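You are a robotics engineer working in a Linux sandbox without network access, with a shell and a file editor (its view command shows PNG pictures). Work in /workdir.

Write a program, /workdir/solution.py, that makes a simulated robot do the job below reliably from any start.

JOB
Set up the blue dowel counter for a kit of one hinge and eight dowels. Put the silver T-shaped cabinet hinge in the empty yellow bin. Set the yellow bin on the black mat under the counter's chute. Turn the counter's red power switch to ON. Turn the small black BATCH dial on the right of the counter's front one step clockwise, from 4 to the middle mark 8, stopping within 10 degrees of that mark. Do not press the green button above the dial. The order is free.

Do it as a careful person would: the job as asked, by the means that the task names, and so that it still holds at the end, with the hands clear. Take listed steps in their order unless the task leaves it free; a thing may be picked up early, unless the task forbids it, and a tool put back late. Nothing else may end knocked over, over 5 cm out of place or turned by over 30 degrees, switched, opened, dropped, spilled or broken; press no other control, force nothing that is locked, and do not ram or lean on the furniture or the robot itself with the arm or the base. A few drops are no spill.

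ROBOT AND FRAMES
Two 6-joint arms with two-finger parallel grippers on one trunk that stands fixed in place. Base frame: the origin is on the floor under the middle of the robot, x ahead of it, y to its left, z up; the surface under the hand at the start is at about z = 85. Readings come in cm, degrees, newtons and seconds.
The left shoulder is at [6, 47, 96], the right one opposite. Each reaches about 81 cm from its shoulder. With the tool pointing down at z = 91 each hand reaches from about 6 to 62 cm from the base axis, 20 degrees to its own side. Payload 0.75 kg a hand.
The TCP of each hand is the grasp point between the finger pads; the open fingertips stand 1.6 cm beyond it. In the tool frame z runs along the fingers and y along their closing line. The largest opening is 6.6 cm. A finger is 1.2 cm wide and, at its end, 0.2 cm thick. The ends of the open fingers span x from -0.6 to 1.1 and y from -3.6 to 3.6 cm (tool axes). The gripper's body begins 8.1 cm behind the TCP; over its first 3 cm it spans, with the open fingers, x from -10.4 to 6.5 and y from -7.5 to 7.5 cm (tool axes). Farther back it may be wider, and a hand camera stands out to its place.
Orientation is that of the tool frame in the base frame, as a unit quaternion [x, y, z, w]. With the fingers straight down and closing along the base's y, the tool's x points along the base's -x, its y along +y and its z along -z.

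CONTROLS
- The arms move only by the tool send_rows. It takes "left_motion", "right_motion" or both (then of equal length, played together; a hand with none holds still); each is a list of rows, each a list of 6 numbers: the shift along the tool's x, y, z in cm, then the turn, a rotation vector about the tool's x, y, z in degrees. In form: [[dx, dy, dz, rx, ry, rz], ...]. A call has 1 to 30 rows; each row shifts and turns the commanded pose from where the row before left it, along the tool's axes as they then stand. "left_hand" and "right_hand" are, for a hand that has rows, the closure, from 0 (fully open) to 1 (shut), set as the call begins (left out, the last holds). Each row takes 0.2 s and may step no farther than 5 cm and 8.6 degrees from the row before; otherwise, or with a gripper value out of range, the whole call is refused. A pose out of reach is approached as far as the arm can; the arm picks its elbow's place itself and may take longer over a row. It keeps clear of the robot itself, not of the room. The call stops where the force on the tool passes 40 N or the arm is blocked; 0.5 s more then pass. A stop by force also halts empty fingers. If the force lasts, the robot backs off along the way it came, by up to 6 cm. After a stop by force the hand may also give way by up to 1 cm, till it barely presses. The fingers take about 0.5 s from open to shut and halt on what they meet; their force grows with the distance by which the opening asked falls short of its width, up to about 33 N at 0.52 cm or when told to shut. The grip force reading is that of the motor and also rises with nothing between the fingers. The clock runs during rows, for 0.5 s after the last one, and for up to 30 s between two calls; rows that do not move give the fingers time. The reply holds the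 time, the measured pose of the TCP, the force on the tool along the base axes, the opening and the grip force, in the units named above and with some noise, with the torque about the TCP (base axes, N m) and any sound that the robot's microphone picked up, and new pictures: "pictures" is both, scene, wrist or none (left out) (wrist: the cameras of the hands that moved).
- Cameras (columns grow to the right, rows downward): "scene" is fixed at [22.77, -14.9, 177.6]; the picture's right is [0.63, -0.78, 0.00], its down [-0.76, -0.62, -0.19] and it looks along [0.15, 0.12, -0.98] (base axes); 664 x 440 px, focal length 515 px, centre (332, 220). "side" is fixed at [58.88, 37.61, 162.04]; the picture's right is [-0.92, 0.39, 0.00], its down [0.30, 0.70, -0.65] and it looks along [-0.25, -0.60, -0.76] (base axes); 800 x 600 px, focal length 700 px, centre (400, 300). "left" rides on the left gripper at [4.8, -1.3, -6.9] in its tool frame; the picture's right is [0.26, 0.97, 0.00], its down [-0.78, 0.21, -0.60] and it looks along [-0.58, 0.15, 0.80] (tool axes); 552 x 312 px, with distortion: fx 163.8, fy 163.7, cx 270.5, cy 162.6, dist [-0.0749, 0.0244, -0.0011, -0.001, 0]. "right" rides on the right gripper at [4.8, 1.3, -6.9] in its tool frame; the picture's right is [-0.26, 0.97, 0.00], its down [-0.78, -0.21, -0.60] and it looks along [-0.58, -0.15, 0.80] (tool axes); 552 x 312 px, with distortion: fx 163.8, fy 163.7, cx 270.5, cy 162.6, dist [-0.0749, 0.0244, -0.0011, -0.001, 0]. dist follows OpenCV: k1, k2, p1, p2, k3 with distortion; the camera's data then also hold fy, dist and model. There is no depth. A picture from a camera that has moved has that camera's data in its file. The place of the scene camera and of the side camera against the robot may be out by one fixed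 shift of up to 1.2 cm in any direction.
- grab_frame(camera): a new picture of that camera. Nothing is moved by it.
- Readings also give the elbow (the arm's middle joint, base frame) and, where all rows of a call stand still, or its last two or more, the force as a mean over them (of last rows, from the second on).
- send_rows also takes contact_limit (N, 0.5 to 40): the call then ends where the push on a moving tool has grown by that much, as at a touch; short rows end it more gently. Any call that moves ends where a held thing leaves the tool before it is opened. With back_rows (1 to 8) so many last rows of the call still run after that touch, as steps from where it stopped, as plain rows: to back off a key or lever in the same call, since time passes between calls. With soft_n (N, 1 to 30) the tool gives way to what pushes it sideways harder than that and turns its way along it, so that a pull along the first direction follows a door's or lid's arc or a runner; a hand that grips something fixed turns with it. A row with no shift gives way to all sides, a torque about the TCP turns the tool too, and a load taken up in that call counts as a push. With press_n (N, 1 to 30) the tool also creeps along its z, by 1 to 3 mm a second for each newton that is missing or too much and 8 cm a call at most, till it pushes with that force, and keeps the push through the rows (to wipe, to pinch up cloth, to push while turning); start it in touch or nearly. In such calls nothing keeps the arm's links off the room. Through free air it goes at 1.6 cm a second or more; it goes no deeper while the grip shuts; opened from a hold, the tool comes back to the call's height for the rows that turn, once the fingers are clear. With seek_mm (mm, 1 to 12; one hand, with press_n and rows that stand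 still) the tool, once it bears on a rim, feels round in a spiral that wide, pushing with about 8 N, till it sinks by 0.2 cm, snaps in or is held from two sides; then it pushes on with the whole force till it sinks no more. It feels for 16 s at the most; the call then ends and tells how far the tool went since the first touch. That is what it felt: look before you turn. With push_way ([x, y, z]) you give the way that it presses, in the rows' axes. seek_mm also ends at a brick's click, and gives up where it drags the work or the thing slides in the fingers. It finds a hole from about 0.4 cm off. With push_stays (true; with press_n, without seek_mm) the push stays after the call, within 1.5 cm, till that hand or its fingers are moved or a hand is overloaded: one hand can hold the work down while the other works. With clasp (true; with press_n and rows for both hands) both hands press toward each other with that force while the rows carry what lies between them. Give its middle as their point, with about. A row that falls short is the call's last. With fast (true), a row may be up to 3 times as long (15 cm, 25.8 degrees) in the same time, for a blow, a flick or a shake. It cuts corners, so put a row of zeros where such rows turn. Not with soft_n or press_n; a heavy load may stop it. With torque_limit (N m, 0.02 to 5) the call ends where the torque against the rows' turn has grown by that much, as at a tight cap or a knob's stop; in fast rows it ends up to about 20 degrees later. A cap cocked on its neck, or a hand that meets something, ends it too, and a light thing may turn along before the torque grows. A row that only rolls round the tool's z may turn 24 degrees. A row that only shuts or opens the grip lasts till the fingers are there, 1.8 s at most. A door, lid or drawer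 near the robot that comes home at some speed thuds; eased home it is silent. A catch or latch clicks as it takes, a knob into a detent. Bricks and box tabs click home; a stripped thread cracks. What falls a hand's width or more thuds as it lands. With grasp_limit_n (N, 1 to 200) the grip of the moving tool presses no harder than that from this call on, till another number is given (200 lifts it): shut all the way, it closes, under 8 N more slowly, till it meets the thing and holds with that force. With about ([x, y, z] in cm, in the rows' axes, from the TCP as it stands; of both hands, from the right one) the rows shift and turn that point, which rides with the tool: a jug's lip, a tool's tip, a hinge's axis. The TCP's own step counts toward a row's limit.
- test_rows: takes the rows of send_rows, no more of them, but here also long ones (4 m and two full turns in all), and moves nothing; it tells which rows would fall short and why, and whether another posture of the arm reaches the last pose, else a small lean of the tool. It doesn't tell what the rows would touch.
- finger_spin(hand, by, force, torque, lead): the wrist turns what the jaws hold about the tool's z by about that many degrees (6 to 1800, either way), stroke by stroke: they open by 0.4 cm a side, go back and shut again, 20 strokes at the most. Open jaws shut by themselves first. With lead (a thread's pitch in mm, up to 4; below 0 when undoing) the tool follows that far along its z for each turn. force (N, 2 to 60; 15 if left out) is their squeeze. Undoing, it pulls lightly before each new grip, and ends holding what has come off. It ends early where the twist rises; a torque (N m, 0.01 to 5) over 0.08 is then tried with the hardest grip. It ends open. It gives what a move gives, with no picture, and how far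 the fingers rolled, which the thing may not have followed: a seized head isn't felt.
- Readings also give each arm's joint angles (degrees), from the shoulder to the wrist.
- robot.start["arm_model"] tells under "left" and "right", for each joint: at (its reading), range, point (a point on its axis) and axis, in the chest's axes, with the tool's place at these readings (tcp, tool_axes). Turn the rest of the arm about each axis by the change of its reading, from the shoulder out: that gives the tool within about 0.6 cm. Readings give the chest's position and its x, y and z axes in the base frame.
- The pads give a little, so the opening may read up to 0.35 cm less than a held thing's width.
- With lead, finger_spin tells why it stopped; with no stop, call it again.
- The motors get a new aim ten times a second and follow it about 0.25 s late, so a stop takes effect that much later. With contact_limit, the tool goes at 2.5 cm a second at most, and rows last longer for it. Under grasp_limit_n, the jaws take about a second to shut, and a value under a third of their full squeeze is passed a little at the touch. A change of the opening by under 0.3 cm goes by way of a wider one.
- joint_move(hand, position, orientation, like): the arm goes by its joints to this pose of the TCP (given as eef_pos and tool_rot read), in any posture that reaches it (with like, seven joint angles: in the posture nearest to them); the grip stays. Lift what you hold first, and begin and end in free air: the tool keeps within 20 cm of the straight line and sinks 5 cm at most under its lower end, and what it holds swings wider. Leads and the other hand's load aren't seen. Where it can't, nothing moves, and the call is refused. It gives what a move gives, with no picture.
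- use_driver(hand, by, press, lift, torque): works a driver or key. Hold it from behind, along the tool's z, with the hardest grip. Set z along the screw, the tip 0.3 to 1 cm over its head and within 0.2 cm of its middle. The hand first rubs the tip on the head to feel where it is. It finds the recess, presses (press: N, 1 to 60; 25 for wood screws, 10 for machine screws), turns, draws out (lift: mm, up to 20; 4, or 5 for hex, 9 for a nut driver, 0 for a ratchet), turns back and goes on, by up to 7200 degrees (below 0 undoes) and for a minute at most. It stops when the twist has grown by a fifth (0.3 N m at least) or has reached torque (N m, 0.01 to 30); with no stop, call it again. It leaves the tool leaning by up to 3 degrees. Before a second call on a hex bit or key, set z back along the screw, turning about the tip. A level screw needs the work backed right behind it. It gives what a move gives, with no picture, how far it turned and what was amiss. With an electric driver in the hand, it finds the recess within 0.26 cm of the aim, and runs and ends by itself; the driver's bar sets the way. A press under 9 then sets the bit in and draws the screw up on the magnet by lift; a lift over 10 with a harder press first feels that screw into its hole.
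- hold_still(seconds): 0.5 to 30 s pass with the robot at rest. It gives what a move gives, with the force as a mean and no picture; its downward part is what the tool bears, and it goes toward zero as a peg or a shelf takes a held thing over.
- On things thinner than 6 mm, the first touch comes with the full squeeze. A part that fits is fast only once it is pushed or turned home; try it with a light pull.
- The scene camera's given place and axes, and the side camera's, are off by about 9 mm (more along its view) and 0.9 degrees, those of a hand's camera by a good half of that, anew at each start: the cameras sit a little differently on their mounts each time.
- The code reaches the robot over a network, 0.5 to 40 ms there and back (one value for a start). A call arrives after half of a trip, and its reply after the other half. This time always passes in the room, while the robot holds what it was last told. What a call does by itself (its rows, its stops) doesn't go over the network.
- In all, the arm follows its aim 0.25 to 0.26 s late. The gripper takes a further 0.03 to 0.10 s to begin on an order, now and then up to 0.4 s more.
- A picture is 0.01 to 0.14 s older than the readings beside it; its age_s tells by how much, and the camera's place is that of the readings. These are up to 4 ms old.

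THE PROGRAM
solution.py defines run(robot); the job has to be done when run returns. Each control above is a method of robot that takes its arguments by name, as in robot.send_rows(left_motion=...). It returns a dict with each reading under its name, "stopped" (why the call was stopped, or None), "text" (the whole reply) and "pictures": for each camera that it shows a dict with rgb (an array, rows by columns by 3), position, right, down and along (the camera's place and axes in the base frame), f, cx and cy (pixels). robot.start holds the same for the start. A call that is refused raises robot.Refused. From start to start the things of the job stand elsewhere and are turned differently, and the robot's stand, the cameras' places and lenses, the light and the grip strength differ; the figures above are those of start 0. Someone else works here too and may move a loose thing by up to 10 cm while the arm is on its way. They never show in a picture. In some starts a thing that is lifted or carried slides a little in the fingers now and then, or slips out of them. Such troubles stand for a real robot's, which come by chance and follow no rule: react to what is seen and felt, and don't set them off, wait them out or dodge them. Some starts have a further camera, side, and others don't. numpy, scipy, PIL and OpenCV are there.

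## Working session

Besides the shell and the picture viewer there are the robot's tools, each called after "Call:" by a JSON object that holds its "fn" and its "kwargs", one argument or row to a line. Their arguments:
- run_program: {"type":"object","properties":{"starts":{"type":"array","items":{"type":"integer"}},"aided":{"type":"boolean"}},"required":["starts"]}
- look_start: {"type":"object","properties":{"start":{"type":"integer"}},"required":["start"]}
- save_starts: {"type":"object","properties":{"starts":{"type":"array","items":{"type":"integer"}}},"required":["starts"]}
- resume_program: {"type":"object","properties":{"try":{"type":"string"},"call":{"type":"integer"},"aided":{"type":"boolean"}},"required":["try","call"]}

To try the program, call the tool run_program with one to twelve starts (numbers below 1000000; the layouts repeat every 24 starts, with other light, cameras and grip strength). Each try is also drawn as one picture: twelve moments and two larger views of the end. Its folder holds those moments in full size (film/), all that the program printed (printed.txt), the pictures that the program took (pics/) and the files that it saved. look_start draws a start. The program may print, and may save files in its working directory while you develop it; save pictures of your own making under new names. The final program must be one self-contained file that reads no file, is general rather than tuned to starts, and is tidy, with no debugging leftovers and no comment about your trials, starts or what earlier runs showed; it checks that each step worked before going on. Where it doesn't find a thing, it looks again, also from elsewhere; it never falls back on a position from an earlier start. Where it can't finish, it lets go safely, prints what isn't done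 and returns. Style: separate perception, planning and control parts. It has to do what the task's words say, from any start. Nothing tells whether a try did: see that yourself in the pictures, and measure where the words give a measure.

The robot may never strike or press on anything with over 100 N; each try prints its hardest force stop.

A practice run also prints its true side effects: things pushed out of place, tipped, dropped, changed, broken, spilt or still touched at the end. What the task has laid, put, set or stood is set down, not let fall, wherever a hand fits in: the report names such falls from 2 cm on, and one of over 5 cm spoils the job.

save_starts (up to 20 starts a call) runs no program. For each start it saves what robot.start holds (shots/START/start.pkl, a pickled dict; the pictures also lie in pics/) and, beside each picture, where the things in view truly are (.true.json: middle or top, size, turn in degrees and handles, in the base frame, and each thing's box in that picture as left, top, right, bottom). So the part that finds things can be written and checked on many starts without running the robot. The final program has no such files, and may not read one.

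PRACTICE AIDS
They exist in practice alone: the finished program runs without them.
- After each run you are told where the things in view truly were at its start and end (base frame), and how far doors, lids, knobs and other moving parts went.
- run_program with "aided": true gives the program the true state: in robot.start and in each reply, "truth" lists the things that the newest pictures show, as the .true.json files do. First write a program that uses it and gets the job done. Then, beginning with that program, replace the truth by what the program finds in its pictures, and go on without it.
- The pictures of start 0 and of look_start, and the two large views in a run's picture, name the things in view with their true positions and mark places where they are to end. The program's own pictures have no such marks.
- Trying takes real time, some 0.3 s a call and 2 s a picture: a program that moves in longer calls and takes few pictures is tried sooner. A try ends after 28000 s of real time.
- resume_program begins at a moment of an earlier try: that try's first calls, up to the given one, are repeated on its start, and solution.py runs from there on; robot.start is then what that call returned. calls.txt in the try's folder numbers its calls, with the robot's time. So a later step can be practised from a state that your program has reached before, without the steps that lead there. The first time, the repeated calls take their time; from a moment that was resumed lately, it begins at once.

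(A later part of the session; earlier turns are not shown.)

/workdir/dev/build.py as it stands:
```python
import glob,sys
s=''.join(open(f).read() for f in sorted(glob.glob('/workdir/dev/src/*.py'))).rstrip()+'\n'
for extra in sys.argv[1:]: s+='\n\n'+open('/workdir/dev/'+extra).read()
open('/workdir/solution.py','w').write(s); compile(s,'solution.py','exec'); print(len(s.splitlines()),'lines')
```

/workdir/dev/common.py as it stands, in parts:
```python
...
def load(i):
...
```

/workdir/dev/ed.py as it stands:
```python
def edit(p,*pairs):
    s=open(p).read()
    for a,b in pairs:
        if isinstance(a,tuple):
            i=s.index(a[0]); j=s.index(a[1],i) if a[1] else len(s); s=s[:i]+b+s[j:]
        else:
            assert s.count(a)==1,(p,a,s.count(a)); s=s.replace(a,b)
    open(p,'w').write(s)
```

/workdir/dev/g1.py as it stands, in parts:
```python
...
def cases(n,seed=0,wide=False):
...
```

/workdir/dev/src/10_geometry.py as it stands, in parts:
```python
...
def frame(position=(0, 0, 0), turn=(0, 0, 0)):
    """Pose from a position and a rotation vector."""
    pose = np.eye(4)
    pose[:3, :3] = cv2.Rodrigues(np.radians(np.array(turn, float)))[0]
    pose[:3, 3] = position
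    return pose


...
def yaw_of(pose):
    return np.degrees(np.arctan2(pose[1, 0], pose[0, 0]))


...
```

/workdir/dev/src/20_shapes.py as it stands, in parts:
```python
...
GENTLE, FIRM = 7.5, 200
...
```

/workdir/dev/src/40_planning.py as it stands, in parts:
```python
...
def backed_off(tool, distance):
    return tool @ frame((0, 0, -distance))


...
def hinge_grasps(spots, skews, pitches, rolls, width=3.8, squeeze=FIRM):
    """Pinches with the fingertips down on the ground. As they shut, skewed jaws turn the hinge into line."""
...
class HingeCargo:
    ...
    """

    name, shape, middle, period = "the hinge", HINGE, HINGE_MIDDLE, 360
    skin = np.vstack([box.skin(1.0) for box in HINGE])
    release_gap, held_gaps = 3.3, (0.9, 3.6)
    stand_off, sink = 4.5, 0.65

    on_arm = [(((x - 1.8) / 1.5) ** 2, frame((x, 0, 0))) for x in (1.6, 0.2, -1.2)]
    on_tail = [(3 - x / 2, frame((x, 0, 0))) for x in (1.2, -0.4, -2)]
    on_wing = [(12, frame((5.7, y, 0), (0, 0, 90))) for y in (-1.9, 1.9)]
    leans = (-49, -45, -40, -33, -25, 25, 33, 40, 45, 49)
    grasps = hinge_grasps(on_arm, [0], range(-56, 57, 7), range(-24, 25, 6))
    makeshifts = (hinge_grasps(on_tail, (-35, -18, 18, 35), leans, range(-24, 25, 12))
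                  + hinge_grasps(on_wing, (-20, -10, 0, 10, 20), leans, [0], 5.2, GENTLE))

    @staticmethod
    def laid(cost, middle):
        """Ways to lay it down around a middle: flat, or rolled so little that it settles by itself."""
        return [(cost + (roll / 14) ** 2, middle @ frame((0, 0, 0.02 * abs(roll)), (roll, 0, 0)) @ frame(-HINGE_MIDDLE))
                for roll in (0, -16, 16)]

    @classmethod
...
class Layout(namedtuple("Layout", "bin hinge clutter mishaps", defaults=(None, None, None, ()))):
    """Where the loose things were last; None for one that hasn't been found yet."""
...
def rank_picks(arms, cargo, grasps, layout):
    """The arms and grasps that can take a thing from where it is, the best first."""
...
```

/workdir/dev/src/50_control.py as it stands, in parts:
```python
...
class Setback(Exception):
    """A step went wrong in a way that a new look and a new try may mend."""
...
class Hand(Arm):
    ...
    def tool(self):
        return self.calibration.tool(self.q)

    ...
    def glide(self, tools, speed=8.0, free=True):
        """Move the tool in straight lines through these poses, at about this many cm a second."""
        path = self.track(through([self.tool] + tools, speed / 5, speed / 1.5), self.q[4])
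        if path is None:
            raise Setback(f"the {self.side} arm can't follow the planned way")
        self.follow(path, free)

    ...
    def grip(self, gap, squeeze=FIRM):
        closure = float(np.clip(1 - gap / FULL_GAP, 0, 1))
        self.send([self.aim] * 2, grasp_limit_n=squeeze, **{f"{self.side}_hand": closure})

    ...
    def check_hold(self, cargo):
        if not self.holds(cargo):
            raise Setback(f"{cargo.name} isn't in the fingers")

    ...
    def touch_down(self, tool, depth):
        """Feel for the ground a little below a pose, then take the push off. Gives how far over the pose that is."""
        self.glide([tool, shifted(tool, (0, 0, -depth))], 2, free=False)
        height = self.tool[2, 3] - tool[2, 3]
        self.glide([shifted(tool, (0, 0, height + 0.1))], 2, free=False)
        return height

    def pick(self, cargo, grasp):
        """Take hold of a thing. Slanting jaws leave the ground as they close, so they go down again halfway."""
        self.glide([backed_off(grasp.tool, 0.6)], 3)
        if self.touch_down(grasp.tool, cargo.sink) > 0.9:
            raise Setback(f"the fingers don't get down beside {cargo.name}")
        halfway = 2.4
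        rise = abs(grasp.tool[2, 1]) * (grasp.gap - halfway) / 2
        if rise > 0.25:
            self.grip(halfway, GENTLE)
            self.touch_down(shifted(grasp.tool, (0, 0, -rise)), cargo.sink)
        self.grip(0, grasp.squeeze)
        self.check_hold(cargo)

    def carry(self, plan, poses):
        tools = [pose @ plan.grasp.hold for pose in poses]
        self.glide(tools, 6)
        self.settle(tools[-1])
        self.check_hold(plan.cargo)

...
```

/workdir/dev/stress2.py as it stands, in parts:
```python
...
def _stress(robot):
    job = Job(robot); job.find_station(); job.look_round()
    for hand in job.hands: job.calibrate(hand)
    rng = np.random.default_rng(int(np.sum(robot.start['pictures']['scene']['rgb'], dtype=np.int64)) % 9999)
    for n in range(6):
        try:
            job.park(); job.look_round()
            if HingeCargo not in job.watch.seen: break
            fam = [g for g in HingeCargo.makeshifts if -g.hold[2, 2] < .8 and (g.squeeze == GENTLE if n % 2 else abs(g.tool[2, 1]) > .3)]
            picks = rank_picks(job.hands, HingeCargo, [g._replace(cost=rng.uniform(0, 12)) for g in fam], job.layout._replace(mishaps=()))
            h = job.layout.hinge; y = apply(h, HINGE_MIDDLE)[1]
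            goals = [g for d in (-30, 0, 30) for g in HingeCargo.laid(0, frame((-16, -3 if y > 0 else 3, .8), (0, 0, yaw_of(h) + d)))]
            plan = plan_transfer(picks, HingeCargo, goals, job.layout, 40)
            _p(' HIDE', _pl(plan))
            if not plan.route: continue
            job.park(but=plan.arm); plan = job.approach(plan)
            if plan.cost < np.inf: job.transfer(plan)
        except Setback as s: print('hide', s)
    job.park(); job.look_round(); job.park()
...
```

Call:
{"fn": "run_program", "kwargs": {
  "starts": [2,9,14,20],
  "aided": true
}}

```text
start 2: the program ran to its end; ended at 224 s after 185 calls; force stops 0; side effects: none; picture: runs/013_start2/film.png
truly, at the start (base frame, cm): cup hinge middle [42.8, -14.2, 86.5], turned 120.0 degrees; counting bin middle [43.2, 3.0, 87.5], turned 37.0 degrees; dowel counter mat top [44.8, -20.0, 85.8], turned -90.0 degrees; dowel counter power switch middle [54.5, -8.5, 99.0], turned to 0.0 degrees (shut 0.0, open 90.0); dowel counter batch dial middle [54.5, -31.5, 99.0], turned to 0.0 degrees (shut 0.0, open 120.0); dowel counter count button middle [54.8, -33.0, 107.5], slid to -0.0 (shut 0.0, open 0.5); cup hinge cup middle [45.5, -18.8, 86.5], turned to -0.0 degrees (shut 0.0, open 100.0); angle bracket middle [37.2, 25.0, 86.8], turned -147.0 degrees; angle bracket middle [44.2, 27.3, 86.8], turned -115.0 degrees; kit a bag middle [41.8, -52.0, 85.2]; angle bracket middle [39.9, 29.1, 86.8], turned 25.0 degrees
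truly, at the end (base frame, cm): cup hinge middle [39.4, -17.1, 86.5], turned -149.0 degrees; counting bin middle [43.2, 3.0, 87.5], turned 37.0 degrees; dowel counter mat top [44.8, -20.0, 85.8], turned -90.0 degrees; dowel counter power switch middle [54.5, -8.5, 99.0], turned to 0.0 degrees (shut 0.0, open 90.0); dowel counter batch dial middle [54.5, -31.5, 99.0], turned to 0.0 degrees (shut 0.0, open 120.0); counting scale article dial middle [38.6, 46.0, 93.8], turned to 0.0 degrees (shut 0.0, open 120.0); counting scale tare button middle [38.8, 65.0, 93.5], slid to -0.0 (shut 0.0, open 0.5); kit a bag middle [41.8, -52.0, 85.2]; scale pan middle [55.8, 55.0, 94.6], slid to -0.0 (shut -0.3, open 1.4); dowel counter count button middle [54.8, -33.0, 107.5], slid to -0.0 (shut 0.0, open 0.5); angle bracket middle [39.9, 29.1, 86.8], turned 25.0 degrees; angle bracket middle [37.2, 25.0, 86.8], turned -147.0 degrees; sealer arm middle [57.8, -83.8, 102.6], turned to -0.0 degrees (shut 0.0, open 24.0); angle bracket middle [44.2, 27.3, 86.8], turned -115.0 degrees
truly, parts that move: dowel counter power switch turns from 0 (shut) to 90 (open) degrees: 0 at the start, 0 to 0 on the way, 0 at the end; dowel counter batch dial turns from 0 (shut) to 120 (open) degrees: 0 at the start, 0 to 0 on the way, 0 at the end; dowel counter count button slides from 0 (shut) to 5 (open) mm: -0 at the start, -0 to -0 on the way, -0 at the end; cup hinge cup turns from 0 (shut) to 100 (open) degrees: -0 at the start, -0 to -0 on the way, 0 at the end; counting scale article dial turns from 0 (shut) to 120 (open) degrees: 0 at the start, 0 to 0 on the way, 0 at the end; counting scale tare button slides from 0 (shut) to 5 (open) mm: -0 at the start, -0 to -0 on the way, -0 at the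 end; scale pan slides from -3 (shut) to 14 (open) mm: -0 at the start, -0 to -0 on the way, -0 at the end; sealer arm turns from 0 (shut) to 24 (open) degrees: -0 at the start, -0 to -0 on the way, -0 at the end
hide the hinge isn't in the fingers
hide the hinge isn't in the fingers

start 9: the program ran to its end; ended at 306 s after 235 calls; force stops 0; side effects: none; picture: runs/013_start9/film.png
truly, at the start (base frame, cm): cup hinge middle [39.8, -9.5, 86.5], turned -18.0 degrees; counting bin middle [40.8, 13.6, 87.5], turned 89.0 degrees; dowel counter mat top [44.8, -5.0, 85.8], turned -90.0 degrees; dowel counter power switch middle [54.5, 6.5, 99.0], turned to 0.0 degrees (shut 0.0, open 90.0); dowel counter batch dial middle [54.5, -16.5, 99.0], turned to 0.0 degrees (shut 0.0, open 120.0); cup hinge cup middle [34.8, -7.8, 86.5], turned to -0.0 degrees (shut 0.0, open 100.0); dowel counter count button middle [54.8, -18.0, 107.5], slid to -0.0 (shut 0.0, open 0.5); kit a bag middle [41.8, -37.0, 85.2]; angle bracket middle [37.2, 40.0, 86.8], turned -147.0 degrees; angle bracket middle [44.2, 42.3, 86.8], turned -115.0 degrees; angle bracket middle [39.9, 44.1, 86.8], turned 25.0 degrees
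truly, at the end (base frame, cm): cup hinge middle [40.6, -9.9, 86.6], turned -69.0 degrees; counting bin middle [40.8, 13.6, 87.5], turned 89.0 degrees; dowel counter mat top [44.8, -5.0, 85.8], turned -90.0 degrees; dowel counter power switch middle [54.5, 6.5, 99.0], turned to 0.0 degrees (shut 0.0, open 90.0); dowel counter batch dial middle [54.5, -16.5, 99.0], turned to 0.0 degrees (shut 0.0, open 120.0); angle bracket middle [39.9, 44.1, 86.8], turned 25.0 degrees; angle bracket middle [37.2, 40.0, 86.8], turned -147.0 degrees; sealer arm middle [57.8, -68.8, 102.6], turned to -0.0 degrees (shut 0.0, open 24.0); angle bracket middle [44.2, 42.3, 86.8], turned -115.0 degrees; kit a bag middle [41.8, -37.0, 85.2]; scale pan middle [55.8, 70.0, 94.6], slid to -0.0 (shut -0.3, open 1.4)
truly, parts that move: dowel counter power switch turns from 0 (shut) to 90 (open) degrees: 0 at the start, 0 to 0 on the way, 0 at the end; dowel counter batch dial turns from 0 (shut) to 120 (open) degrees: 0 at the start, 0 to 0 on the way, 0 at the end; cup hinge cup turns from 0 (shut) to 100 (open) degrees: -0 at the start, -0 to 2.6 on the way, 2.6 at the end; dowel counter count button slides from 0 (shut) to 5 (open) mm: -0 at the start, -0 to -0 on the way, -0 at the end; counting scale article dial turns from 0 (shut) to 120 (open) degrees: 0 at the start, 0 to 0 on the way, 0 at the end; counting scale tare button slides from 0 (shut) to 5 (open) mm: -0 at the start, -0 to -0 on the way, -0 at the end; scale pan slides from -3 (shut) to 14 (open) mm: -0 at the start, -0 to -0 on the way, -0 at the end; sealer arm turns from 0 (shut) to 24 (open) degrees: -0 at the start, -0 to -0 on the way, -0 at the end
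hide the hinge isn't where it was
hide the right arm stopped: stopped in row 2 (right hand): the held thing left the tool; the commanded pose is now the measured one

start 14: the program ran to its end; ended at 304 s after 235 calls; force stops 0; side effects: none; picture: runs/013_start14/film.png
truly, at the start (base frame, cm): cup hinge middle [38.8, -12.9, 86.5], turned -47.0 degrees; counting bin middle [46.2, 9.7, 87.5], turned -25.0 degrees; dowel counter mat top [44.8, -15.0, 85.8], turned -90.0 degrees; dowel counter power switch middle [54.5, -3.5, 99.0], turned to 0.0 degrees (shut 0.0, open 90.0); dowel counter batch dial middle [54.5, -26.5, 99.0], turned to 0.0 degrees (shut 0.0, open 120.0); cup hinge cup middle [35.2, -9.1, 86.5], turned to -0.0 degrees (shut 0.0, open 100.0); dowel counter count button middle [54.8, -28.0, 107.5], slid to -0.0 (shut 0.0, open 0.5); angle bracket middle [37.2, 30.0, 86.8], turned -147.0 degrees; angle bracket middle [44.2, 32.3, 86.8], turned -115.0 degrees; kit a bag middle [41.8, -47.0, 85.2]; angle bracket middle [39.9, 34.1, 86.8], turned 25.0 degrees
truly, at the end (base frame, cm): cup hinge middle [40.4, -14.4, 86.5], turned -87.0 degrees; counting bin middle [46.2, 9.7, 87.5], turned -25.0 degrees; dowel counter mat top [44.8, -15.0, 85.8], turned -90.0 degrees; dowel counter power switch middle [54.5, -3.5, 99.0], turned to 0.0 degrees (shut 0.0, open 90.0); dowel counter batch dial middle [54.5, -26.5, 99.0], turned to 0.0 degrees (shut 0.0, open 120.0); counting scale article dial middle [38.6, 51.0, 93.8], turned to 0.0 degrees (shut 0.0, open 120.0); counting scale tare button middle [38.8, 70.0, 93.5], slid to -0.0 (shut 0.0, open 0.5); kit a bag middle [41.8, -47.0, 85.2]; scale pan middle [55.8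, 60.0, 94.6], slid to -0.0 (shut -0.3, open 1.4); angle bracket middle [39.9, 34.1, 86.8], turned 25.0 degrees; dowel counter count button middle [54.8, -28.0, 107.5], slid to -0.0 (shut 0.0, open 0.5); angle bracket middle [37.2, 30.0, 86.8], turned -147.0 degrees; sealer arm middle [57.8, -78.8, 102.6], turned to -0.0 degrees (shut 0.0, open 24.0); angle bracket middle [44.2, 32.3, 86.8], turned -115.0 degrees
truly, parts that move: dowel counter power switch turns from 0 (shut) to 90 (open) degrees: 0 at the start, 0 to 0 on the way, 0 at the end; dowel counter batch dial turns from 0 (shut) to 120 (open) degrees: 0 at the start, 0 to 0 on the way, 0 at the end; cup hinge cup turns from 0 (shut) to 100 (open) degrees: -0 at the start, -0 to 0.1 on the way, -0 at the end; dowel counter count button slides from 0 (shut) to 5 (open) mm: -0 at the start, -0 to -0 on the way, -0 at the end; counting scale article dial turns from 0 (shut) to 120 (open) degrees: 0 at the start, 0 to 0 on the way, 0 at the end; counting scale tare button slides from 0 (shut) to 5 (open) mm: -0 at the start, -0 to -0 on the way, -0 at the end; scale pan slides from -3 (shut) to 14 (open) mm: -0 at the start, -0 to -0 on the way, -0 at the end; sealer arm turns from 0 (shut) to 24 (open) degrees: -0 at the start, -0 to -0 on the way, -0 at the end
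hide the right arm stopped: stopped in row 2 (right hand): the held thing left the tool; the commanded pose is now the measured one
hide the hinge isn't in the fingers

start 20: the program ran to its end; ended at 137 s after 117 calls; force stops 0; side effects: none; picture: runs/013_start20/film.png
truly, at the start (base frame, cm): cup hinge middle [46.9, -15.9, 86.5], turned -151.0 degrees; counting bin middle [47.0, 10.1, 87.5], turned -88.0 degrees; dowel counter mat top [49.8, -10.0, 85.8], turned -90.0 degrees; dowel counter power switch middle [59.5, 1.5, 99.0], turned to 0.0 degrees (shut 0.0, open 90.0); dowel counter batch dial middle [59.5, -21.5, 99.0], turned to 0.0 degrees (shut 0.0, open 120.0); dowel counter count button middle [59.8, -23.0, 107.5], slid to -0.0 (shut 0.0, open 0.5); cup hinge cup middle [51.5, -13.3, 86.5], turned to -0.0 degrees (shut 0.0, open 100.0); angle bracket middle [42.2, 35.0, 86.8], turned -147.0 degrees; kit a bag middle [46.8, -42.0, 85.2]; angle bracket middle [49.2, 37.3, 86.8], turned -115.0 degrees; angle bracket middle [44.9, 39.1, 86.8], turned 25.0 degrees
truly, at the end (base frame, cm): cup hinge middle [52.7, -7.2, 86.5], turned 130.0 degrees; counting bin middle [47.0, 10.1, 87.5], turned -88.0 degrees; dowel counter mat top [49.8, -10.0, 85.8], turned -90.0 degrees; dowel counter power switch middle [59.5, 1.5, 99.0], turned to 0.0 degrees (shut 0.0, open 90.0); dowel counter batch dial middle [59.5, -21.5, 99.0], turned to 0.0 degrees (shut 0.0, open 120.0); counting scale article dial middle [43.6, 56.0, 93.8], turned to 0.0 degrees (shut 0.0, open 120.0); counting scale tare button middle [43.8, 75.0, 93.5], slid to -0.0 (shut 0.0, open 0.5); angle bracket middle [44.9, 39.1, 86.8], turned 25.0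 degrees; kit a bag middle [46.8, -42.0, 85.2]; angle bracket middle [42.2, 35.0, 86.8], turned -147.0 degrees; scale pan middle [60.8, 65.0, 94.6], slid to -0.0 (shut -0.3, open 1.4); angle bracket middle [49.2, 37.3, 86.8], turned -115.0 degrees; sealer arm middle [62.8, -73.8, 102.6], turned to -0.0 degrees (shut 0.0, open 24.0)
truly, parts that move: dowel counter power switch turns from 0 (shut) to 90 (open) degrees: 0 at the start, 0 to 0 on the way, 0 at the end; dowel counter batch dial turns from 0 (shut) to 120 (open) degrees: 0 at the start, 0 to 0 on the way, 0 at the end; dowel counter count button slides from 0 (shut) to 5 (open) mm: -0 at the start, -0 to -0 on the way, -0 at the end; cup hinge cup turns from 0 (shut) to 100 (open) degrees: -0 at the start, -0 to -0 on the way, -0 at the end; counting scale article dial turns from 0 (shut) to 120 (open) degrees: 0 at the start, 0 to 0 on the way, 0 at the end; counting scale tare button slides from 0 (shut) to 5 (open) mm: -0 at the start, -0 to -0 on the way, -0 at the end; scale pan slides from -3 (shut) to 14 (open) mm: -0 at the start, -0 to -0 on the way, -0 at the end; sealer arm turns from 0 (shut) to 24 (open) degrees: -0 at the start, -0 to -0 on the way, -0 at the end
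hide the hinge isn't in the fingers
```

```bash
cd /workdir/dev; python st.py 013; echo; grep -v "swing\|look\| bin " ../runs/013_start2/dev.txt | grep -A16 "hover" | cut -c1-150 | sed -n 18,60p
```

```text
== 013_start14 <-17. 2.1 1.5 133>
 HIDE  hr at [-0.4 0.] gap 5.4 z [0.69 0.17 -0.7] r0.41 T-0.05 !right arm stopped: sto <-17. 1.9 1.5 140>
 HIDE  hr at [5.7 1.9] gap 6.1 z [0.55 0.33 -0.77] r0. T-0.40 G2.36 T-0.05 <-14.8 -4.9 1.5 111>
 HIDE  hr at [1.2 0.] gap 4.6 z [0.64 -0.33 -0.7] r0.41 T0.04 T-0.01 G1.81 T0.69 <-15.2 1. 1.5 110>
 HIDE  hr at [5.7 1.9] gap 6.1 z [0.64 0.01 -0.77] r0. T-0.42 G2.62 T-0.13 <-14. -4.3 1.6 118>
 HIDE  hr at [-2. 0.] gap 4.6 z [0.69 -0.2 -0.7] r-0.41 T-0.17 T-0.16 G0.0 !hinge isn't in the fin <-13.1 -3.8 1.6 124>
 HIDE  hr at [5.7 1.9] gap 6.1 z [0.69 0.17 -0.71] r0. T-0.36 G2.36 T0.05 <-15.4 0.6 1.5 93>
== 013_start2 <-13. 5.8 1.5 -60>
 HIDE  <-16.2 1. 1.6 -1> e4.4/43(.46) x <-16.8 -1.8 1.5 26>
 HIDE  hl at [5.7 1.9] gap 5.2 z [0.32 -0.68 -0.66] r0. T-0.53 G2.36 T0.02 <-17. 1.2 1.5 57>
 HIDE  hr at [-2. 0.] gap 5.4 z [0.28 0.66 -0.7] r-0.41 T0.05 T0.02 G0.0 !hinge isn't in the fin <-16.8 2.6 1.5 51>
 HIDE 
 HIDE  hr at [-2. 0.] gap 4.6 z [0.44 0.63 -0.65] r0.41 T0.12 T0.05 G0.0 !hinge isn't in the fin <-16.4 2.9 1.5 31>
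 HIDE 
== 013_start20 <-13.9 -5.9 1.5 29>
 HIDE  <-11.4 -1. 1.5 -1> e2.9/19(.49) x <-9.4 2.4 1.5 -40> e0.6/0(.47)
 HIDE  e0.6/0(.55)
 HIDE  e0.6/0(.60) e0.6/0(.65) hr at [-2. 0.] gap 4.6 z [0.76 0. -0.65] r0.41 e0.6/0(.57) T-0.13 T-0.09 G0.0 !hinge isn't in the fin <-8.1 2.8 1.5 -50> e0.6/1(.47)
 HIDE  e0.6/1(.47)
 HIDE  e0.6/1(.48)
 HIDE  e0.6/1(.47)
== 013_start9 <-16. -4.5 1.5 162>
 HIDE  hr at [-0.4 0.] gap 4.6 z [0.71 0.28 -0.65] r0.41 T0.23 T0.23 G1.62 T0.91 <-13.8 2.3 1.5 160>
 HIDE  hr at [5.7 1.9] gap 5.2 z [0.2 0.61 -0.77] r0. T-0.12 G2.35 T0.34 <-14. -2.5 1.5 -169>
 HIDE  <-13.8 -2.6 1.6 -171> hr at [-0.4 0.] gap 5.4 z [0.21 0.68 -0.7] r0.41 <-7.1 -7.1 1.5 160> N.17 !hinge isn't where it w
 HIDE  hr at [5.7 1.9] gap 5.2 z [0.22 0.6 -0.77] r0. T-0.10 G2.37 T0.40 <-14.5 1.2 1.5 130>
 HIDE  hr at [-2. 0.] gap 5.4 z [0.7 0.15 -0.7] r0.41 e0.5/0(.50) T0.25 !right arm stopped: sto <-14.7 1.1 1.5 141>
 HIDE  hr at [5.7 1.9] gap 6.1 z [0.55 0.33 -0.77] r0. N.40 T-0.21 G2.45 T0.28 <-15.2 -4.9 1.6 111>
--
  hover
  hinge [-17.2   1.    0.8] 58 sc 0.87 true [-17.    1.2   1.5] 57 0.6s
   t158 r follow 3 at [-18.9  -1.9   3.9] err [ 0.06 -0.05 -0.05] 0.2 dq [ 0.1 -0.1  0.1 -0.  -0.1  0.4] F [-10.7, -6.2, 3.5] trim [-0.  -0.   0.1 -0.
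   t159 r follow 4 at [-18.7  -1.5   3.6] err [ 0.07 -0.02  0.7 ] 0.8 dq [ 0.1  1.1 -0.1  0.4 -0.1 -0.8] F [-3.9, -8.5, 18.0] trim [-0.  -0.   0.1 -0.
   t160 r follow 1 at [-18.9  -1.4   3.6] err [-0.07  0.1  -0.05] 0.2 dq [-0.3 -0.  -0.2 -0.7  0.3  0.7] F [0.5, -1.8, -8.4] trim [-0.  -0.   0.1 -0.1
  touch 0.05
   r grip 2.4 gap 2.52 f 0.0 F [1.1, -0.7, -7.7]
   t165 r follow 5 at [-18.6  -1.7   2.9] err [ 0.18 -0.2   0.67] 1.1 dq [ 0.5  1.1 -0.2 -0.1 -0.3 -0.3] F [-7.7, -9.4, 18.5] trim [-0.  -0.   0.1 -0.
   t166 r follow 1 at [-18.8  -1.6   3. ] err [ 0.06 -0.05 -0.  ] 0.3 dq [ 0.1 -0.1  0.2  0.9 -0.1 -0.9] F [0.1, -1.8, -8.8] trim [-0.  -0.   0.1 -0.1
  touch 0.02
   r grip 0 gap 0.0 f 25.4 F [4.2, -0.1, -5.5]
 SETBACK the hinge isn't in the fingers
   r grip 3.3 gap 3.3 f 0.1 F [2.1, -1.3, -7.0]
   t170 r follow 5 at [-20.   -4.5   6.2] err [-0.   -0.16 -0.15] 0.4 dq [ 0.2 -0.1 -0.1  0.3  0.1 -0.3] F [11.9, 6.5, -3.7] trim [ 0.1 -0.1  0.   0. 
  hinge [-17.    2.4   0.8] 53 sc 0.85 true [-16.8   2.6   1.5] 51 0.7s
 HIDE NONE
  hinge [-17.    2.6   0.8] 51 sc 0.86 true [-16.8   2.6   1.5] 51 0.6s
--
  hover
  hinge [-17.    2.6   0.8] 51 sc 0.84 true [-16.8   2.6   1.5] 51 0.7s
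   t203 r follow 3 at [-19.   -0.2   3.9] err [-0.01  0.13  0.22] 0.2 dq [-0.1  0.3  0.2  0.8  0.1 -1. ] F [-9.8, -6.0, 4.3] trim [ 0.1 -0.   0.2  0.6
   t205 r follow 4 at [-18.7   0.2   3.4] err [0.03 0.08 0.77] 1.4 dq [ 0.1  1.1 -0.3 -0.5 -0.5  0.7] F [-6.5, -6.0, 19.2] trim [ 0.1 -0.   0.2  0.6  
   t206 r follow 2 at [-18.9   0.1   3.5] err [-0.18  0.06 -0.08] 0.4 dq [-0.3  0.1 -0.2 -0.6  0.2  0.8] F [0.0, -3.1, -9.6] trim [ 0.1 -0.   0.2  0.6
  touch 0.12
   r grip 2.4 gap 2.38 f 0.0 F [0.1, 0.1, -7.4]
   t210 r follow 5 at [-18.7   0.2   2.9] err [-0.01  0.07  0.7 ] 1.1 dq [ 0.1  1.1 -0.2  0.2 -0.4 -0.1] F [-6.5, -2.8, 17.6] trim [ 0.1 -0.   0.2  0.
   t211 r follow 1 at [-18.8  -0.    3.1] err [-0.05 -0.11  0.09] 0.2 dq [ 0.2  0.3 -0.1  1.1  0.1 -0.8] F [-1.4, -0.8, -9.3] trim [ 0.1 -0.   0.2  0.
  touch 0.05
   r grip 0 gap 0.0 f 25.7 F [-0.9, -1.8, -0.6]
 SETBACK the hinge isn't in the fingers
   r grip 3.3 gap 3.3 f 0.0 F [-3.9, -3.1, -1.8]
   t215 r follow 5 at [-20.6  -2.8   6.7] err [-0.18  0.05 -0.06] 0.3 dq [-0.2  0.1 -0.2  0.3  0.1 -0.5] F [10.7, 8.5, -4.5] trim [-0.   0.   0.1  0.8
  hinge [-16.6   2.8   0.8] 32 sc 0.78 true [-16.4   2.9   1.5] 31 0.7s
 HIDE NONE
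  hinge [-16.6   2.8   0.8] 32 sc 0.78 true [-16.4   2.9   1.5] 31 0.7s
```

```bash
cd /workdir/dev; export OMP_NUM_THREADS=1 OPENBLAS_NUM_THREADS=1; cat > e.py <<'E'
from ed import edit
edit('src/40_planning.py',
('for x in (1.2, -0.4, -2)]','for x in (1.2, -0.3, -1.6)]'),
('on_wing = [(12,','on_wing = [(6,'),
('(-35, -18, 18, 35), leans, range(-24, 25, 12))','(-35, -18, 18, 35), leans, (-12, 0, 12))'))
edit('src/50_control.py',
(('    def pick','    def carry'),'''    def pick(self, cargo, grasp):
        self.glide([backed_off(grasp.tool, 0.6)], 3)
        if self.touch_down(grasp.tool, cargo.sink) > 0.9:
            raise Setback(f"the fingers don't get down beside {cargo.name}")
        self.grip(0, grasp.squeeze)
        self.check_hold(cargo)

'''))
E
python e.py; python build.py; cat > g3.py <<'E'
from g1 import *
H=HingeCargo
W=[(0,s) for _,s in H.on_wing]; T=[(0,s) for _,s in H.on_tail]
F=dict(plain=H.grasps, now=H.makeshifts, s48=hinge_grasps(T[1:],(-48,48),H.leans,(-12,0,12)), w32=hinge_grasps(W,(-32,32),H.leans,[0],5.1), wr=hinge_grasps(W,(-20,0,20),H.leans,[-10,10],5.2),
  wsteep=hinge_grasps(W,(-20,-10,0,10,20),(-53,-16,-6,6,16,53),[0],5.2), ssteep=hinge_grasps(T,(-35,-18,18,35),(-53,-16,-6,6,16,53),(-12,0,12)))
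C=cases(360,1); R=[]
for i,arms,b,h in C[int(sys.argv[1])::2]:
    if h[0,3]<-12: R.append((i,h,dict(plain=0))); continue
    res={}
    for k,G_ in F.items():
        p=rank_picks(arms,H,G_,Layout(None,h)); res[k]=round(float(p[0][0])) if p else 99
        if k in('plain','now') and res[k]<14: break
    R.append((i,h,res))
pickle.dump(R,open(f'g3_{sys.argv[1]}.pkl','wb'))
E
time (python g3.py 0 & python g3.py 1; wait); python - <<'E'
import pickle,numpy as np
R=pickle.load(open('/workdir/dev/g3_0.pkl','rb'))+pickle.load(open('/workdir/dev/g3_1.pkl','rb'))
for ks in ([],['s48'],['w32'],['wr'],['wsteep'],['ssteep'],['s48','w32'],['s48','w32','wr']):
    print(ks,[sum(min(r[2].get(k,99) for k in ks+['plain','now'])>t for r in R) for t in (18,28,60)],len(R))
for i,h,r in R:
    if min(r['plain'],r.get('now',99))>28: print(i,h[:2,3].round(1),round(np.degrees(np.arctan2(h[1,0],h[0,0]))),{k:v for k,v in r.items() if v<99})
E
```

```text
1730 lines
[] [11, 11, 11] 360
['s48'] [7, 7, 7] 360
['w32'] [7, 7, 7] 360
['wr'] [3, 3, 3] 360
['wsteep'] [10, 10, 10] 360
['ssteep'] [9, 9, 9] 360
['s48', 'w32'] [3, 3, 3] 360
['s48', 'w32', 'wr'] [1, 1, 1] 360
6 [-7.2  2.7] 165 {'w32': 12, 'wr': 7}
6 [-6.4 -2.4] 103 {'s48': 14, 'ssteep': 8}
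6 [-6.6  1.6] 116 {'w32': 11, 'wr': 2}
10 [-5.3  5.7] -114 {'s48': 17, 'wr': 16}
2 [-4.6  5.1] -136 {'wr': 10, 'wsteep': 10}
1 [-4.1 -6.7] 106 {'s48': 13}
19 [-6.7  1.6] 142 {'w32': 9, 'wr': 7}
19 [-4.4 -0.4] 123 {}
23 [-6.3 -3.2] 104 {'s48': 9, 'wr': 9, 'ssteep': 8}
19 [-4.9 -0.1] 105 {'wr': 4}
19 [-6.9  0.9] 156 {'w32': 8, 'wr': 4}
real	0m39.226s
user	1m17.162s
sys	0m0.204s
```

```bash
cd /workdir/dev; cat > e.py <<'E'
from ed import edit
edit('src/40_planning.py',
('(-35, -18, 18, 35), leans, (-12, 0, 12))','(-47, -33, -17, 17, 33, 47), leans, (-12, 0, 12))'),
('leans, [0], 5.2, GENTLE))','leans, (-10, 0, 10), 5.2, GENTLE))'))
edit('stress2.py',("(g.squeeze == GENTLE if n % 2 else abs(g.tool[2, 1]) > .3)","abs(g.tool[2, 1]) > .1 and (g.squeeze == GENTLE if n % 2 else g.squeeze == FIRM and g.gap > (5.5 if n != 2 else 4))"),
("frame((-16, -3 if y > 0 else 3, .8), (0, 0, yaw_of(h) + d)))]","frame((-15, -3 if y > 0 else 3, .8), (0, 0, yaw_of(h) + d)))]"),("for d in (-30, 0, 30)","for d in (-60, -30, 0, 30, 60)"))
E
python e.py; python build.py devlog.py stress2.py
```

```text
1820 lines
```

Call:
{"fn": "run_program", "kwargs": {
  "starts": [3,9,14,16],
  "aided": true
}}

```text
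start 3: the program ran to its end; ended at 264 s after 229 calls; force stops 0; side effects: none; picture: runs/014_start3/film.png
truly, at the start (base frame, cm): cup hinge middle [42.3, -4.6, 86.5], turned -115.0 degrees; counting bin middle [47.8, 19.7, 87.5], turned 1.0 degrees; dowel counter mat top [44.8, -5.0, 85.8], turned -90.0 degrees; dowel counter power switch middle [54.5, 6.5, 99.0], turned to 0.0 degrees (shut 0.0, open 90.0); dowel counter batch dial middle [54.5, -16.5, 99.0], turned to 0.0 degrees (shut 0.0, open 120.0); dowel counter count button middle [54.8, -18.0, 107.5], slid to -0.0 (shut 0.0, open 0.5); cup hinge cup middle [44.5, 0.2, 86.5], turned to -0.0 degrees (shut 0.0, open 100.0); kit a bag middle [41.8, -37.0, 85.2]; angle bracket middle [37.2, 40.0, 86.8], turned -147.0 degrees; angle bracket middle [44.2, 42.3, 86.8], turned -115.0 degrees; angle bracket middle [39.9, 44.1, 86.8], turned 25.0 degrees
truly, at the end (base frame, cm): cup hinge middle [33.1, -5.8, 86.5], turned -158.0 degrees; counting bin middle [47.8, 19.7, 87.5], turned 1.0 degrees; dowel counter mat top [44.8, -5.0, 85.8], turned -90.0 degrees; dowel counter power switch middle [54.5, 6.5, 99.0], turned to 0.0 degrees (shut 0.0, open 90.0); dowel counter batch dial middle [54.5, -16.5, 99.0], turned to 0.0 degrees (shut 0.0, open 120.0); counting scale article dial middle [38.6, 61.0, 93.8], turned to 0.0 degrees (shut 0.0, open 120.0); angle bracket middle [39.9, 44.1, 86.8], turned 25.0 degrees; sealer arm middle [57.8, -68.8, 102.6], turned to -0.0 degrees (shut 0.0, open 24.0); angle bracket middle [37.2, 40.0, 86.8], turned -147.0 degrees; angle bracket middle [44.2, 42.3, 86.8], turned -115.0 degrees; kit a bag middle [41.8, -37.0, 85.2]; scale pan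 middle [55.8, 70.0, 94.6], slid to -0.0 (shut -0.3, open 1.4)
truly, parts that move: dowel counter power switch turns from 0 (shut) to 90 (open) degrees: 0 at the start, 0 to 0 on the way, 0 at the end; dowel counter batch dial turns from 0 (shut) to 120 (open) degrees: 0 at the start, 0 to 0 on the way, 0 at the end; dowel counter count button slides from 0 (shut) to 5 (open) mm: -0 at the start, -0 to -0 on the way, -0 at the end; cup hinge cup turns from 0 (shut) to 100 (open) degrees: -0 at the start, -0 to -0 on the way, 0 at the end; counting scale article dial turns from 0 (shut) to 120 (open) degrees: 0 at the start, 0 to 0 on the way, 0 at the end; scale pan slides from -3 (shut) to 14 (open) mm: -0 at the start, -0 to -0 on the way, -0 at the end; counting scale tare button slides from 0 (shut) to 5 (open) mm: -0 at the start, -0 to -0 on the way, -0 at the end; sealer arm turns from 0 (shut) to 24 (open) degrees: -0 at the start, -0 to -0 on the way, -0 at the end
hide the hinge isn't where it was
hide the hinge isn't in the fingers
hide the hinge isn't in the fingers
hide the left arm stopped: stopped in row 13 (left hand): the held thing left the tool; the commanded pose is now the measured one

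start 9: the program ran to its end; ended at 285 s after 231 calls; force stops 0; side effects: none; picture: runs/014_start9/film.png
truly, at the start (base frame, cm): cup hinge middle [39.8, -9.5, 86.5], turned -18.0 degrees; counting bin middle [40.8, 13.6, 87.5], turned 89.0 degrees; dowel counter mat top [44.8, -5.0, 85.8], turned -90.0 degrees; dowel counter power switch middle [54.5, 6.5, 99.0], turned to 0.0 degrees (shut 0.0, open 90.0); dowel counter batch dial middle [54.5, -16.5, 99.0], turned to 0.0 degrees (shut 0.0, open 120.0); cup hinge cup middle [34.8, -7.8, 86.5], turned to -0.0 degrees (shut 0.0, open 100.0); dowel counter count button middle [54.8, -18.0, 107.5], slid to -0.0 (shut 0.0, open 0.5); kit a bag middle [41.8, -37.0, 85.2]; angle bracket middle [37.2, 40.0, 86.8], turned -147.0 degrees; angle bracket middle [44.2, 42.3, 86.8], turned -115.0 degrees; angle bracket middle [39.9, 44.1, 86.8], turned 25.0 degrees
truly, at the end (base frame, cm): cup hinge middle [52.4, -5.5, 86.6], turned 3.0 degrees; counting bin middle [40.8, 13.6, 87.5], turned 89.0 degrees; dowel counter mat top [44.8, -5.0, 85.8], turned -90.0 degrees; dowel counter power switch middle [54.5, 6.5, 99.0], turned to 0.0 degrees (shut 0.0, open 90.0); dowel counter batch dial middle [54.5, -16.5, 99.0], turned to 0.0 degrees (shut 0.0, open 120.0); angle bracket middle [39.9, 44.1, 86.8], turned 25.0 degrees; angle bracket middle [37.2, 40.0, 86.8], turned -147.0 degrees; sealer arm middle [57.8, -68.8, 102.6], turned to -0.0 degrees (shut 0.0, open 24.0); angle bracket middle [44.2, 42.3, 86.8], turned -115.0 degrees; scale pan middle [55.8, 70.0, 94.6], slid to -0.0 (shut -0.3, open 1.4); kit a bag middle [41.8, -37.0, 85.2]
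truly, parts that move: dowel counter power switch turns from 0 (shut) to 90 (open) degrees: 0 at the start, 0 to 0 on the way, 0 at the end; dowel counter batch dial turns from 0 (shut) to 120 (open) degrees: 0 at the start, 0 to 0 on the way, 0 at the end; cup hinge cup turns from 0 (shut) to 100 (open) degrees: -0 at the start, -0 to 0.6 on the way, 0.1 at the end; dowel counter count button slides from 0 (shut) to 5 (open) mm: -0 at the start, -0 to -0 on the way, -0 at the end; counting scale article dial turns from 0 (shut) to 120 (open) degrees: 0 at the start, 0 to 0 on the way, 0 at the end; counting scale tare button slides from 0 (shut) to 5 (open) mm: -0 at the start, -0 to -0 on the way, -0 at the end; scale pan slides from -3 (shut) to 14 (open) mm: -0 at the start, -0 to -0 on the way, -0 at the end; sealer arm turns from 0 (shut) to 24 (open) degrees: -0 at the start, -0 to -0 on the way, -0 at the end
hide the hinge isn't in the fingers
hide the hinge isn't in the fingers
hide the right arm stopped: stopped in row 3 (right hand): the held thing left the tool; the commanded pose is now the measured one
hide the hinge isn't where it was

start 14: the program ran to its end; ended at 278 s after 233 calls; force stops 0; side effects: none; picture: runs/014_start14/film.png
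truly, at the start (base frame, cm): cup hinge middle [38.8, -12.9, 86.5], turned -47.0 degrees; counting bin middle [46.2, 9.7, 87.5], turned -25.0 degrees; dowel counter mat top [44.8, -15.0, 85.8], turned -90.0 degrees; dowel counter power switch middle [54.5, -3.5, 99.0], turned to 0.0 degrees (shut 0.0, open 90.0); dowel counter batch dial middle [54.5, -26.5, 99.0], turned to 0.0 degrees (shut 0.0, open 120.0); cup hinge cup middle [35.2, -9.1, 86.5], turned to -0.0 degrees (shut 0.0, open 100.0); dowel counter count button middle [54.8, -28.0, 107.5], slid to -0.0 (shut 0.0, open 0.5); angle bracket middle [37.2, 30.0, 86.8], turned -147.0 degrees; angle bracket middle [44.2, 32.3, 86.8], turned -115.0 degrees; kit a bag middle [41.8, -47.0, 85.2]; angle bracket middle [39.9, 34.1, 86.8], turned 25.0 degrees
truly, at the end (base frame, cm): cup hinge middle [47.0, -19.1, 86.5], turned -38.0 degrees; counting bin middle [46.2, 9.7, 87.5], turned -25.0 degrees; dowel counter mat top [44.8, -15.0, 85.8], turned -90.0 degrees; dowel counter power switch middle [54.5, -3.5, 99.0], turned to 0.0 degrees (shut 0.0, open 90.0); dowel counter batch dial middle [54.5, -26.5, 99.0], turned to 0.0 degrees (shut 0.0, open 120.0); counting scale article dial middle [38.6, 51.0, 93.8], turned to 0.0 degrees (shut 0.0, open 120.0); counting scale tare button middle [38.8, 70.0, 93.5], slid to -0.0 (shut 0.0, open 0.5); kit a bag middle [41.8, -47.0, 85.2]; scale pan middle [55.8, 60.0, 94.6], slid to -0.0 (shut -0.3, open 1.4); angle bracket middle [39.9, 34.1, 86.8], turned 25.0 degrees; dowel counter count button middle [54.8, -28.0, 107.5], slid to -0.0 (shut 0.0, open 0.5); angle bracket middle [37.2, 30.0, 86.8], turned -147.0 degrees; sealer arm middle [57.8, -78.8, 102.6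], turned to -0.0 degrees (shut 0.0, open 24.0); angle bracket middle [44.2, 32.3, 86.8], turned -115.0 degrees
truly, parts that move: dowel counter power switch turns from 0 (shut) to 90 (open) degrees: 0 at the start, 0 to 0 on the way, 0 at the end; dowel counter batch dial turns from 0 (shut) to 120 (open) degrees: 0 at the start, 0 to 0 on the way, 0 at the end; cup hinge cup turns from 0 (shut) to 100 (open) degrees: -0 at the start, -0 to -0 on the way, -0 at the end; dowel counter count button slides from 0 (shut) to 5 (open) mm: -0 at the start, -0 to -0 on the way, -0 at the end; counting scale article dial turns from 0 (shut) to 120 (open) degrees: 0 at the start, 0 to 0 on the way, 0 at the end; counting scale tare button slides from 0 (shut) to 5 (open) mm: -0 at the start, -0 to -0 on the way, -0 at the end; scale pan slides from -3 (shut) to 14 (open) mm: -0 at the start, -0 to -0 on the way, -0 at the end; sealer arm turns from 0 (shut) to 24 (open) degrees: -0 at the start, -0 to -0 on the way, -0 at the end
hide the hinge isn't in the fingers
hide the right arm stopped: stopped in row 10 (right hand): the held thing left the tool; the commanded pose is now the measured one
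hide the hinge isn't where it was
hide the right arm stopped: stopped in row 6 (right hand): the held thing left the tool; the commanded pose is now the measured one

start 16: the program ran to its end; ended at 210 s after 189 calls; force stops 0; side effects: none; picture: runs/014_start16/film.png
truly, at the start (base frame, cm): cup hinge middle [45.0, -2.5, 86.5], turned -160.0 degrees; counting bin middle [49.2, 21.6, 87.5], turned 128.0 degrees; dowel counter mat top [49.8, 0.0, 85.8], turned -90.0 degrees; dowel counter power switch middle [59.5, 11.5, 99.0], turned to 0.0 degrees (shut 0.0, open 90.0); dowel counter batch dial middle [59.5, -11.5, 99.0], turned to 0.0 degrees (shut 0.0, open 120.0); cup hinge cup middle [50.0, -0.8, 86.5], turned to -0.0 degrees (shut 0.0, open 100.0); dowel counter count button middle [59.8, -13.0, 107.5], slid to -0.0 (shut 0.0, open 0.5); angle bracket middle [42.2, 45.0, 86.8], turned -147.0 degrees; angle bracket middle [49.2, 47.3, 86.8], turned -115.0 degrees; angle bracket middle [44.9, 49.1, 86.8], turned 25.0 degrees; kit a bag middle [46.8, -32.0, 85.2]
truly, at the end (base frame, cm): cup hinge middle [46.4, 4.1, 86.5], turned 164.0 degrees; counting bin middle [49.2, 21.6, 87.5], turned 128.0 degrees; dowel counter mat top [49.8, 0.0, 85.8], turned -90.0 degrees; dowel counter power switch middle [59.5, 11.5, 99.0], turned to 0.0 degrees (shut 0.0, open 90.0); dowel counter batch dial middle [59.5, -11.5, 99.0], turned to 0.0 degrees (shut 0.0, open 120.0); angle bracket middle [42.2, 45.0, 86.8], turned -147.0 degrees; angle bracket middle [44.9, 49.1, 86.8], turned 25.0 degrees; angle bracket middle [49.2, 47.3, 86.8], turned -115.0 degrees; sealer arm middle [62.8, -63.8, 102.6], turned to -0.0 degrees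 (shut 0.0, open 24.0); kit a bag middle [46.8, -32.0, 85.2]
truly, parts that move: dowel counter power switch turns from 0 (shut) to 90 (open) degrees: 0 at the start, 0 to 0 on the way, 0 at the end; dowel counter batch dial turns from 0 (shut) to 120 (open) degrees: 0 at the start, 0 to 0 on the way, 0 at the end; cup hinge cup turns from 0 (shut) to 100 (open) degrees: -0 at the start, -0 to -0 on the way, 0 at the end; dowel counter count button slides from 0 (shut) to 5 (open) mm: -0 at the start, -0 to -0 on the way, -0 at the end; counting scale article dial turns from 0 (shut) to 120 (open) degrees: 0 at the start, 0 to 0 on the way, 0 at the end; counting scale tare button slides from 0 (shut) to 5 (open) mm: -0 at the start, -0 to -0 on the way, -0 at the end; scale pan slides from -3 (shut) to 14 (open) mm: -0 at the start, -0 to -0 on the way, -0 at the end; sealer arm turns from 0 (shut) to 24 (open) degrees: -0 at the start, -0 to -0 on the way, -0 at the end
hide the hinge isn't in the fingers
hide the hinge isn't in the fingers
hide the hinge isn't in the fingers
```

```bash
cd /workdir/dev; python st.py 014
```

```text
== 014_start14 <-17. 2.1 1.5 133>
 HIDE  hr at [-0.3 0.] gap 5.9 z [0.19 0.74 -0.64] r-0.21 T-0.18 G0.0 !hinge isn't in the fin <-16.4 2.3 1.5 120>
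 HIDE  hr at [5.7 1.9] gap 5.7 z [0.55 0.36 -0.75] r-0.17 T-0.16 G2.32 !right arm stopped: sto <-16.9 -1.4 1.5 108>
 HIDE  hr at [-1.6 0.] gap 5.3 z [0.03 0.72 -0.69] r0.21 T-0.16 G1.61 T0.71 <-15.2 -4.3 1.5 78>
 HIDE  hr at [5.7 1.9] gap 6.1 z [0.48 -0.45 -0.75] r0.17 <-7.7 -2.3 1.5 150> !hinge isn't where it w N.43
 HIDE  N.43
 HIDE  N.44 N.41 hr at [5.7 1.9] gap 5.7 z [0.37 0.66 -0.65] r0.17 N.34 T-0.24 G2.32 !right arm stopped: sto <-8.8 -4.1 1.5 142> N.35
== 014_start16 <-15.8 -2.5 1.5 20>
 HIDE  hr at [-1.6 0.] gap 5.9 z [0.7 -0.18 -0.69] r0.21 T0.02 G0.0 !hinge isn't in the fin <-15.1 -1.6 1.5 5>
 HIDE 
 HIDE  hl at [-1.6 0.] gap 4.6 z [0.66 -0.29 -0.69] r-0.21 T0.02 G1.58 T0.93 <-16.6 3.9 1.5 -24>
 HIDE  hr at [5.7 -1.9] gap 5.7 z [0.29 0.7 -0.65] r-0.17 T-0.10 G0.08 !hinge isn't in the fin <-16.3 3.5 1.5 -19>
 HIDE  hr at [-1.6 0.] gap 5.9 z [0.6 0.47 -0.64] r0.21 T-0.04 G0.0 !hinge isn't in the fin <-14.4 4.1 1.5 -16>
 HIDE 
== 014_start3 <-13.5 0.4 1.5 65>
 HIDE  <-15.6 -1.2 1.6 58> e2.3/6(.88) hr at [-1.6 0.] gap 5.9 z [0.76 0.09 -0.64] r-0.21 <-18.6 -4.1 1.5 51> N.38 !hinge isn't where it w
 HIDE  hl at [5.7 1.9] gap 5.7 z [0.53 -0.38 -0.75] r-0.17 T0.03 G2.32 T0.42 <-16.4 1.5 1.5 52>
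 HIDE  hr at [-1.6 0.] gap 5.9 z [0.62 0.23 -0.75] r0.21 T-0.05 G0.0 !hinge isn't in the fin <-15. 1.4 1.5 7>
 HIDE  x
 HIDE  hr at [-1.6 0.] gap 5.9 z [0.66 -0.39 -0.64] r0.21 T-0.03 G0.0 !hinge isn't in the fin <-13.6 1.3 1.5 14>
 HIDE  hl at [5.7 1.9] gap 5.7 z [0.16 -0.7 -0.7] r-0.17 T-0.30 G2.29 !left arm stopped: stop <-22.7 -0.8 1.5 22>
== 014_start9 <-16. -4.5 1.5 162>
 HIDE  hr at [-1.6 0.] gap 5.9 z [-0.16 0.7 -0.69] r-0.21 T-0.03 G0.0 !hinge isn't in the fin <-16.7 -3.1 1.5 157>
 HIDE  hr at [5.7 1.9] gap 6.1 z [0.55 0.37 -0.75] r-0.17 T-0.59 G2.54 T0.05 <-13.3 1.3 1.6 125>
 HIDE  hr at [1.2 0.] gap 4.6 z [0.6 -0.27 -0.75] r0.21 T0.01 G1.62 T0.59 <-13.5 -3.7 1.6 156>
 HIDE  hr at [5.7 1.9] gap 6.1 z [0.55 0.36 -0.75] r-0.17 T-0.09 G0.0 !hinge isn't in the fin <-12.5 -5. 1.6 146>
 HIDE  hr at [-1.6 0.] gap 5.9 z [0.05 0.66 -0.75] r0.21 T0.03 G1.63 !right arm stopped: sto <-11.8 -2.3 1.6 116>
 HIDE  <-11.7 -2.3 1.6 117> hr at [5.7 1.9] gap 5.7 z [0.7 0.31 -0.65] r0.17 <-3.4 -0.5 1.6 -177> N.22 !hinge isn't where it w N.19
```

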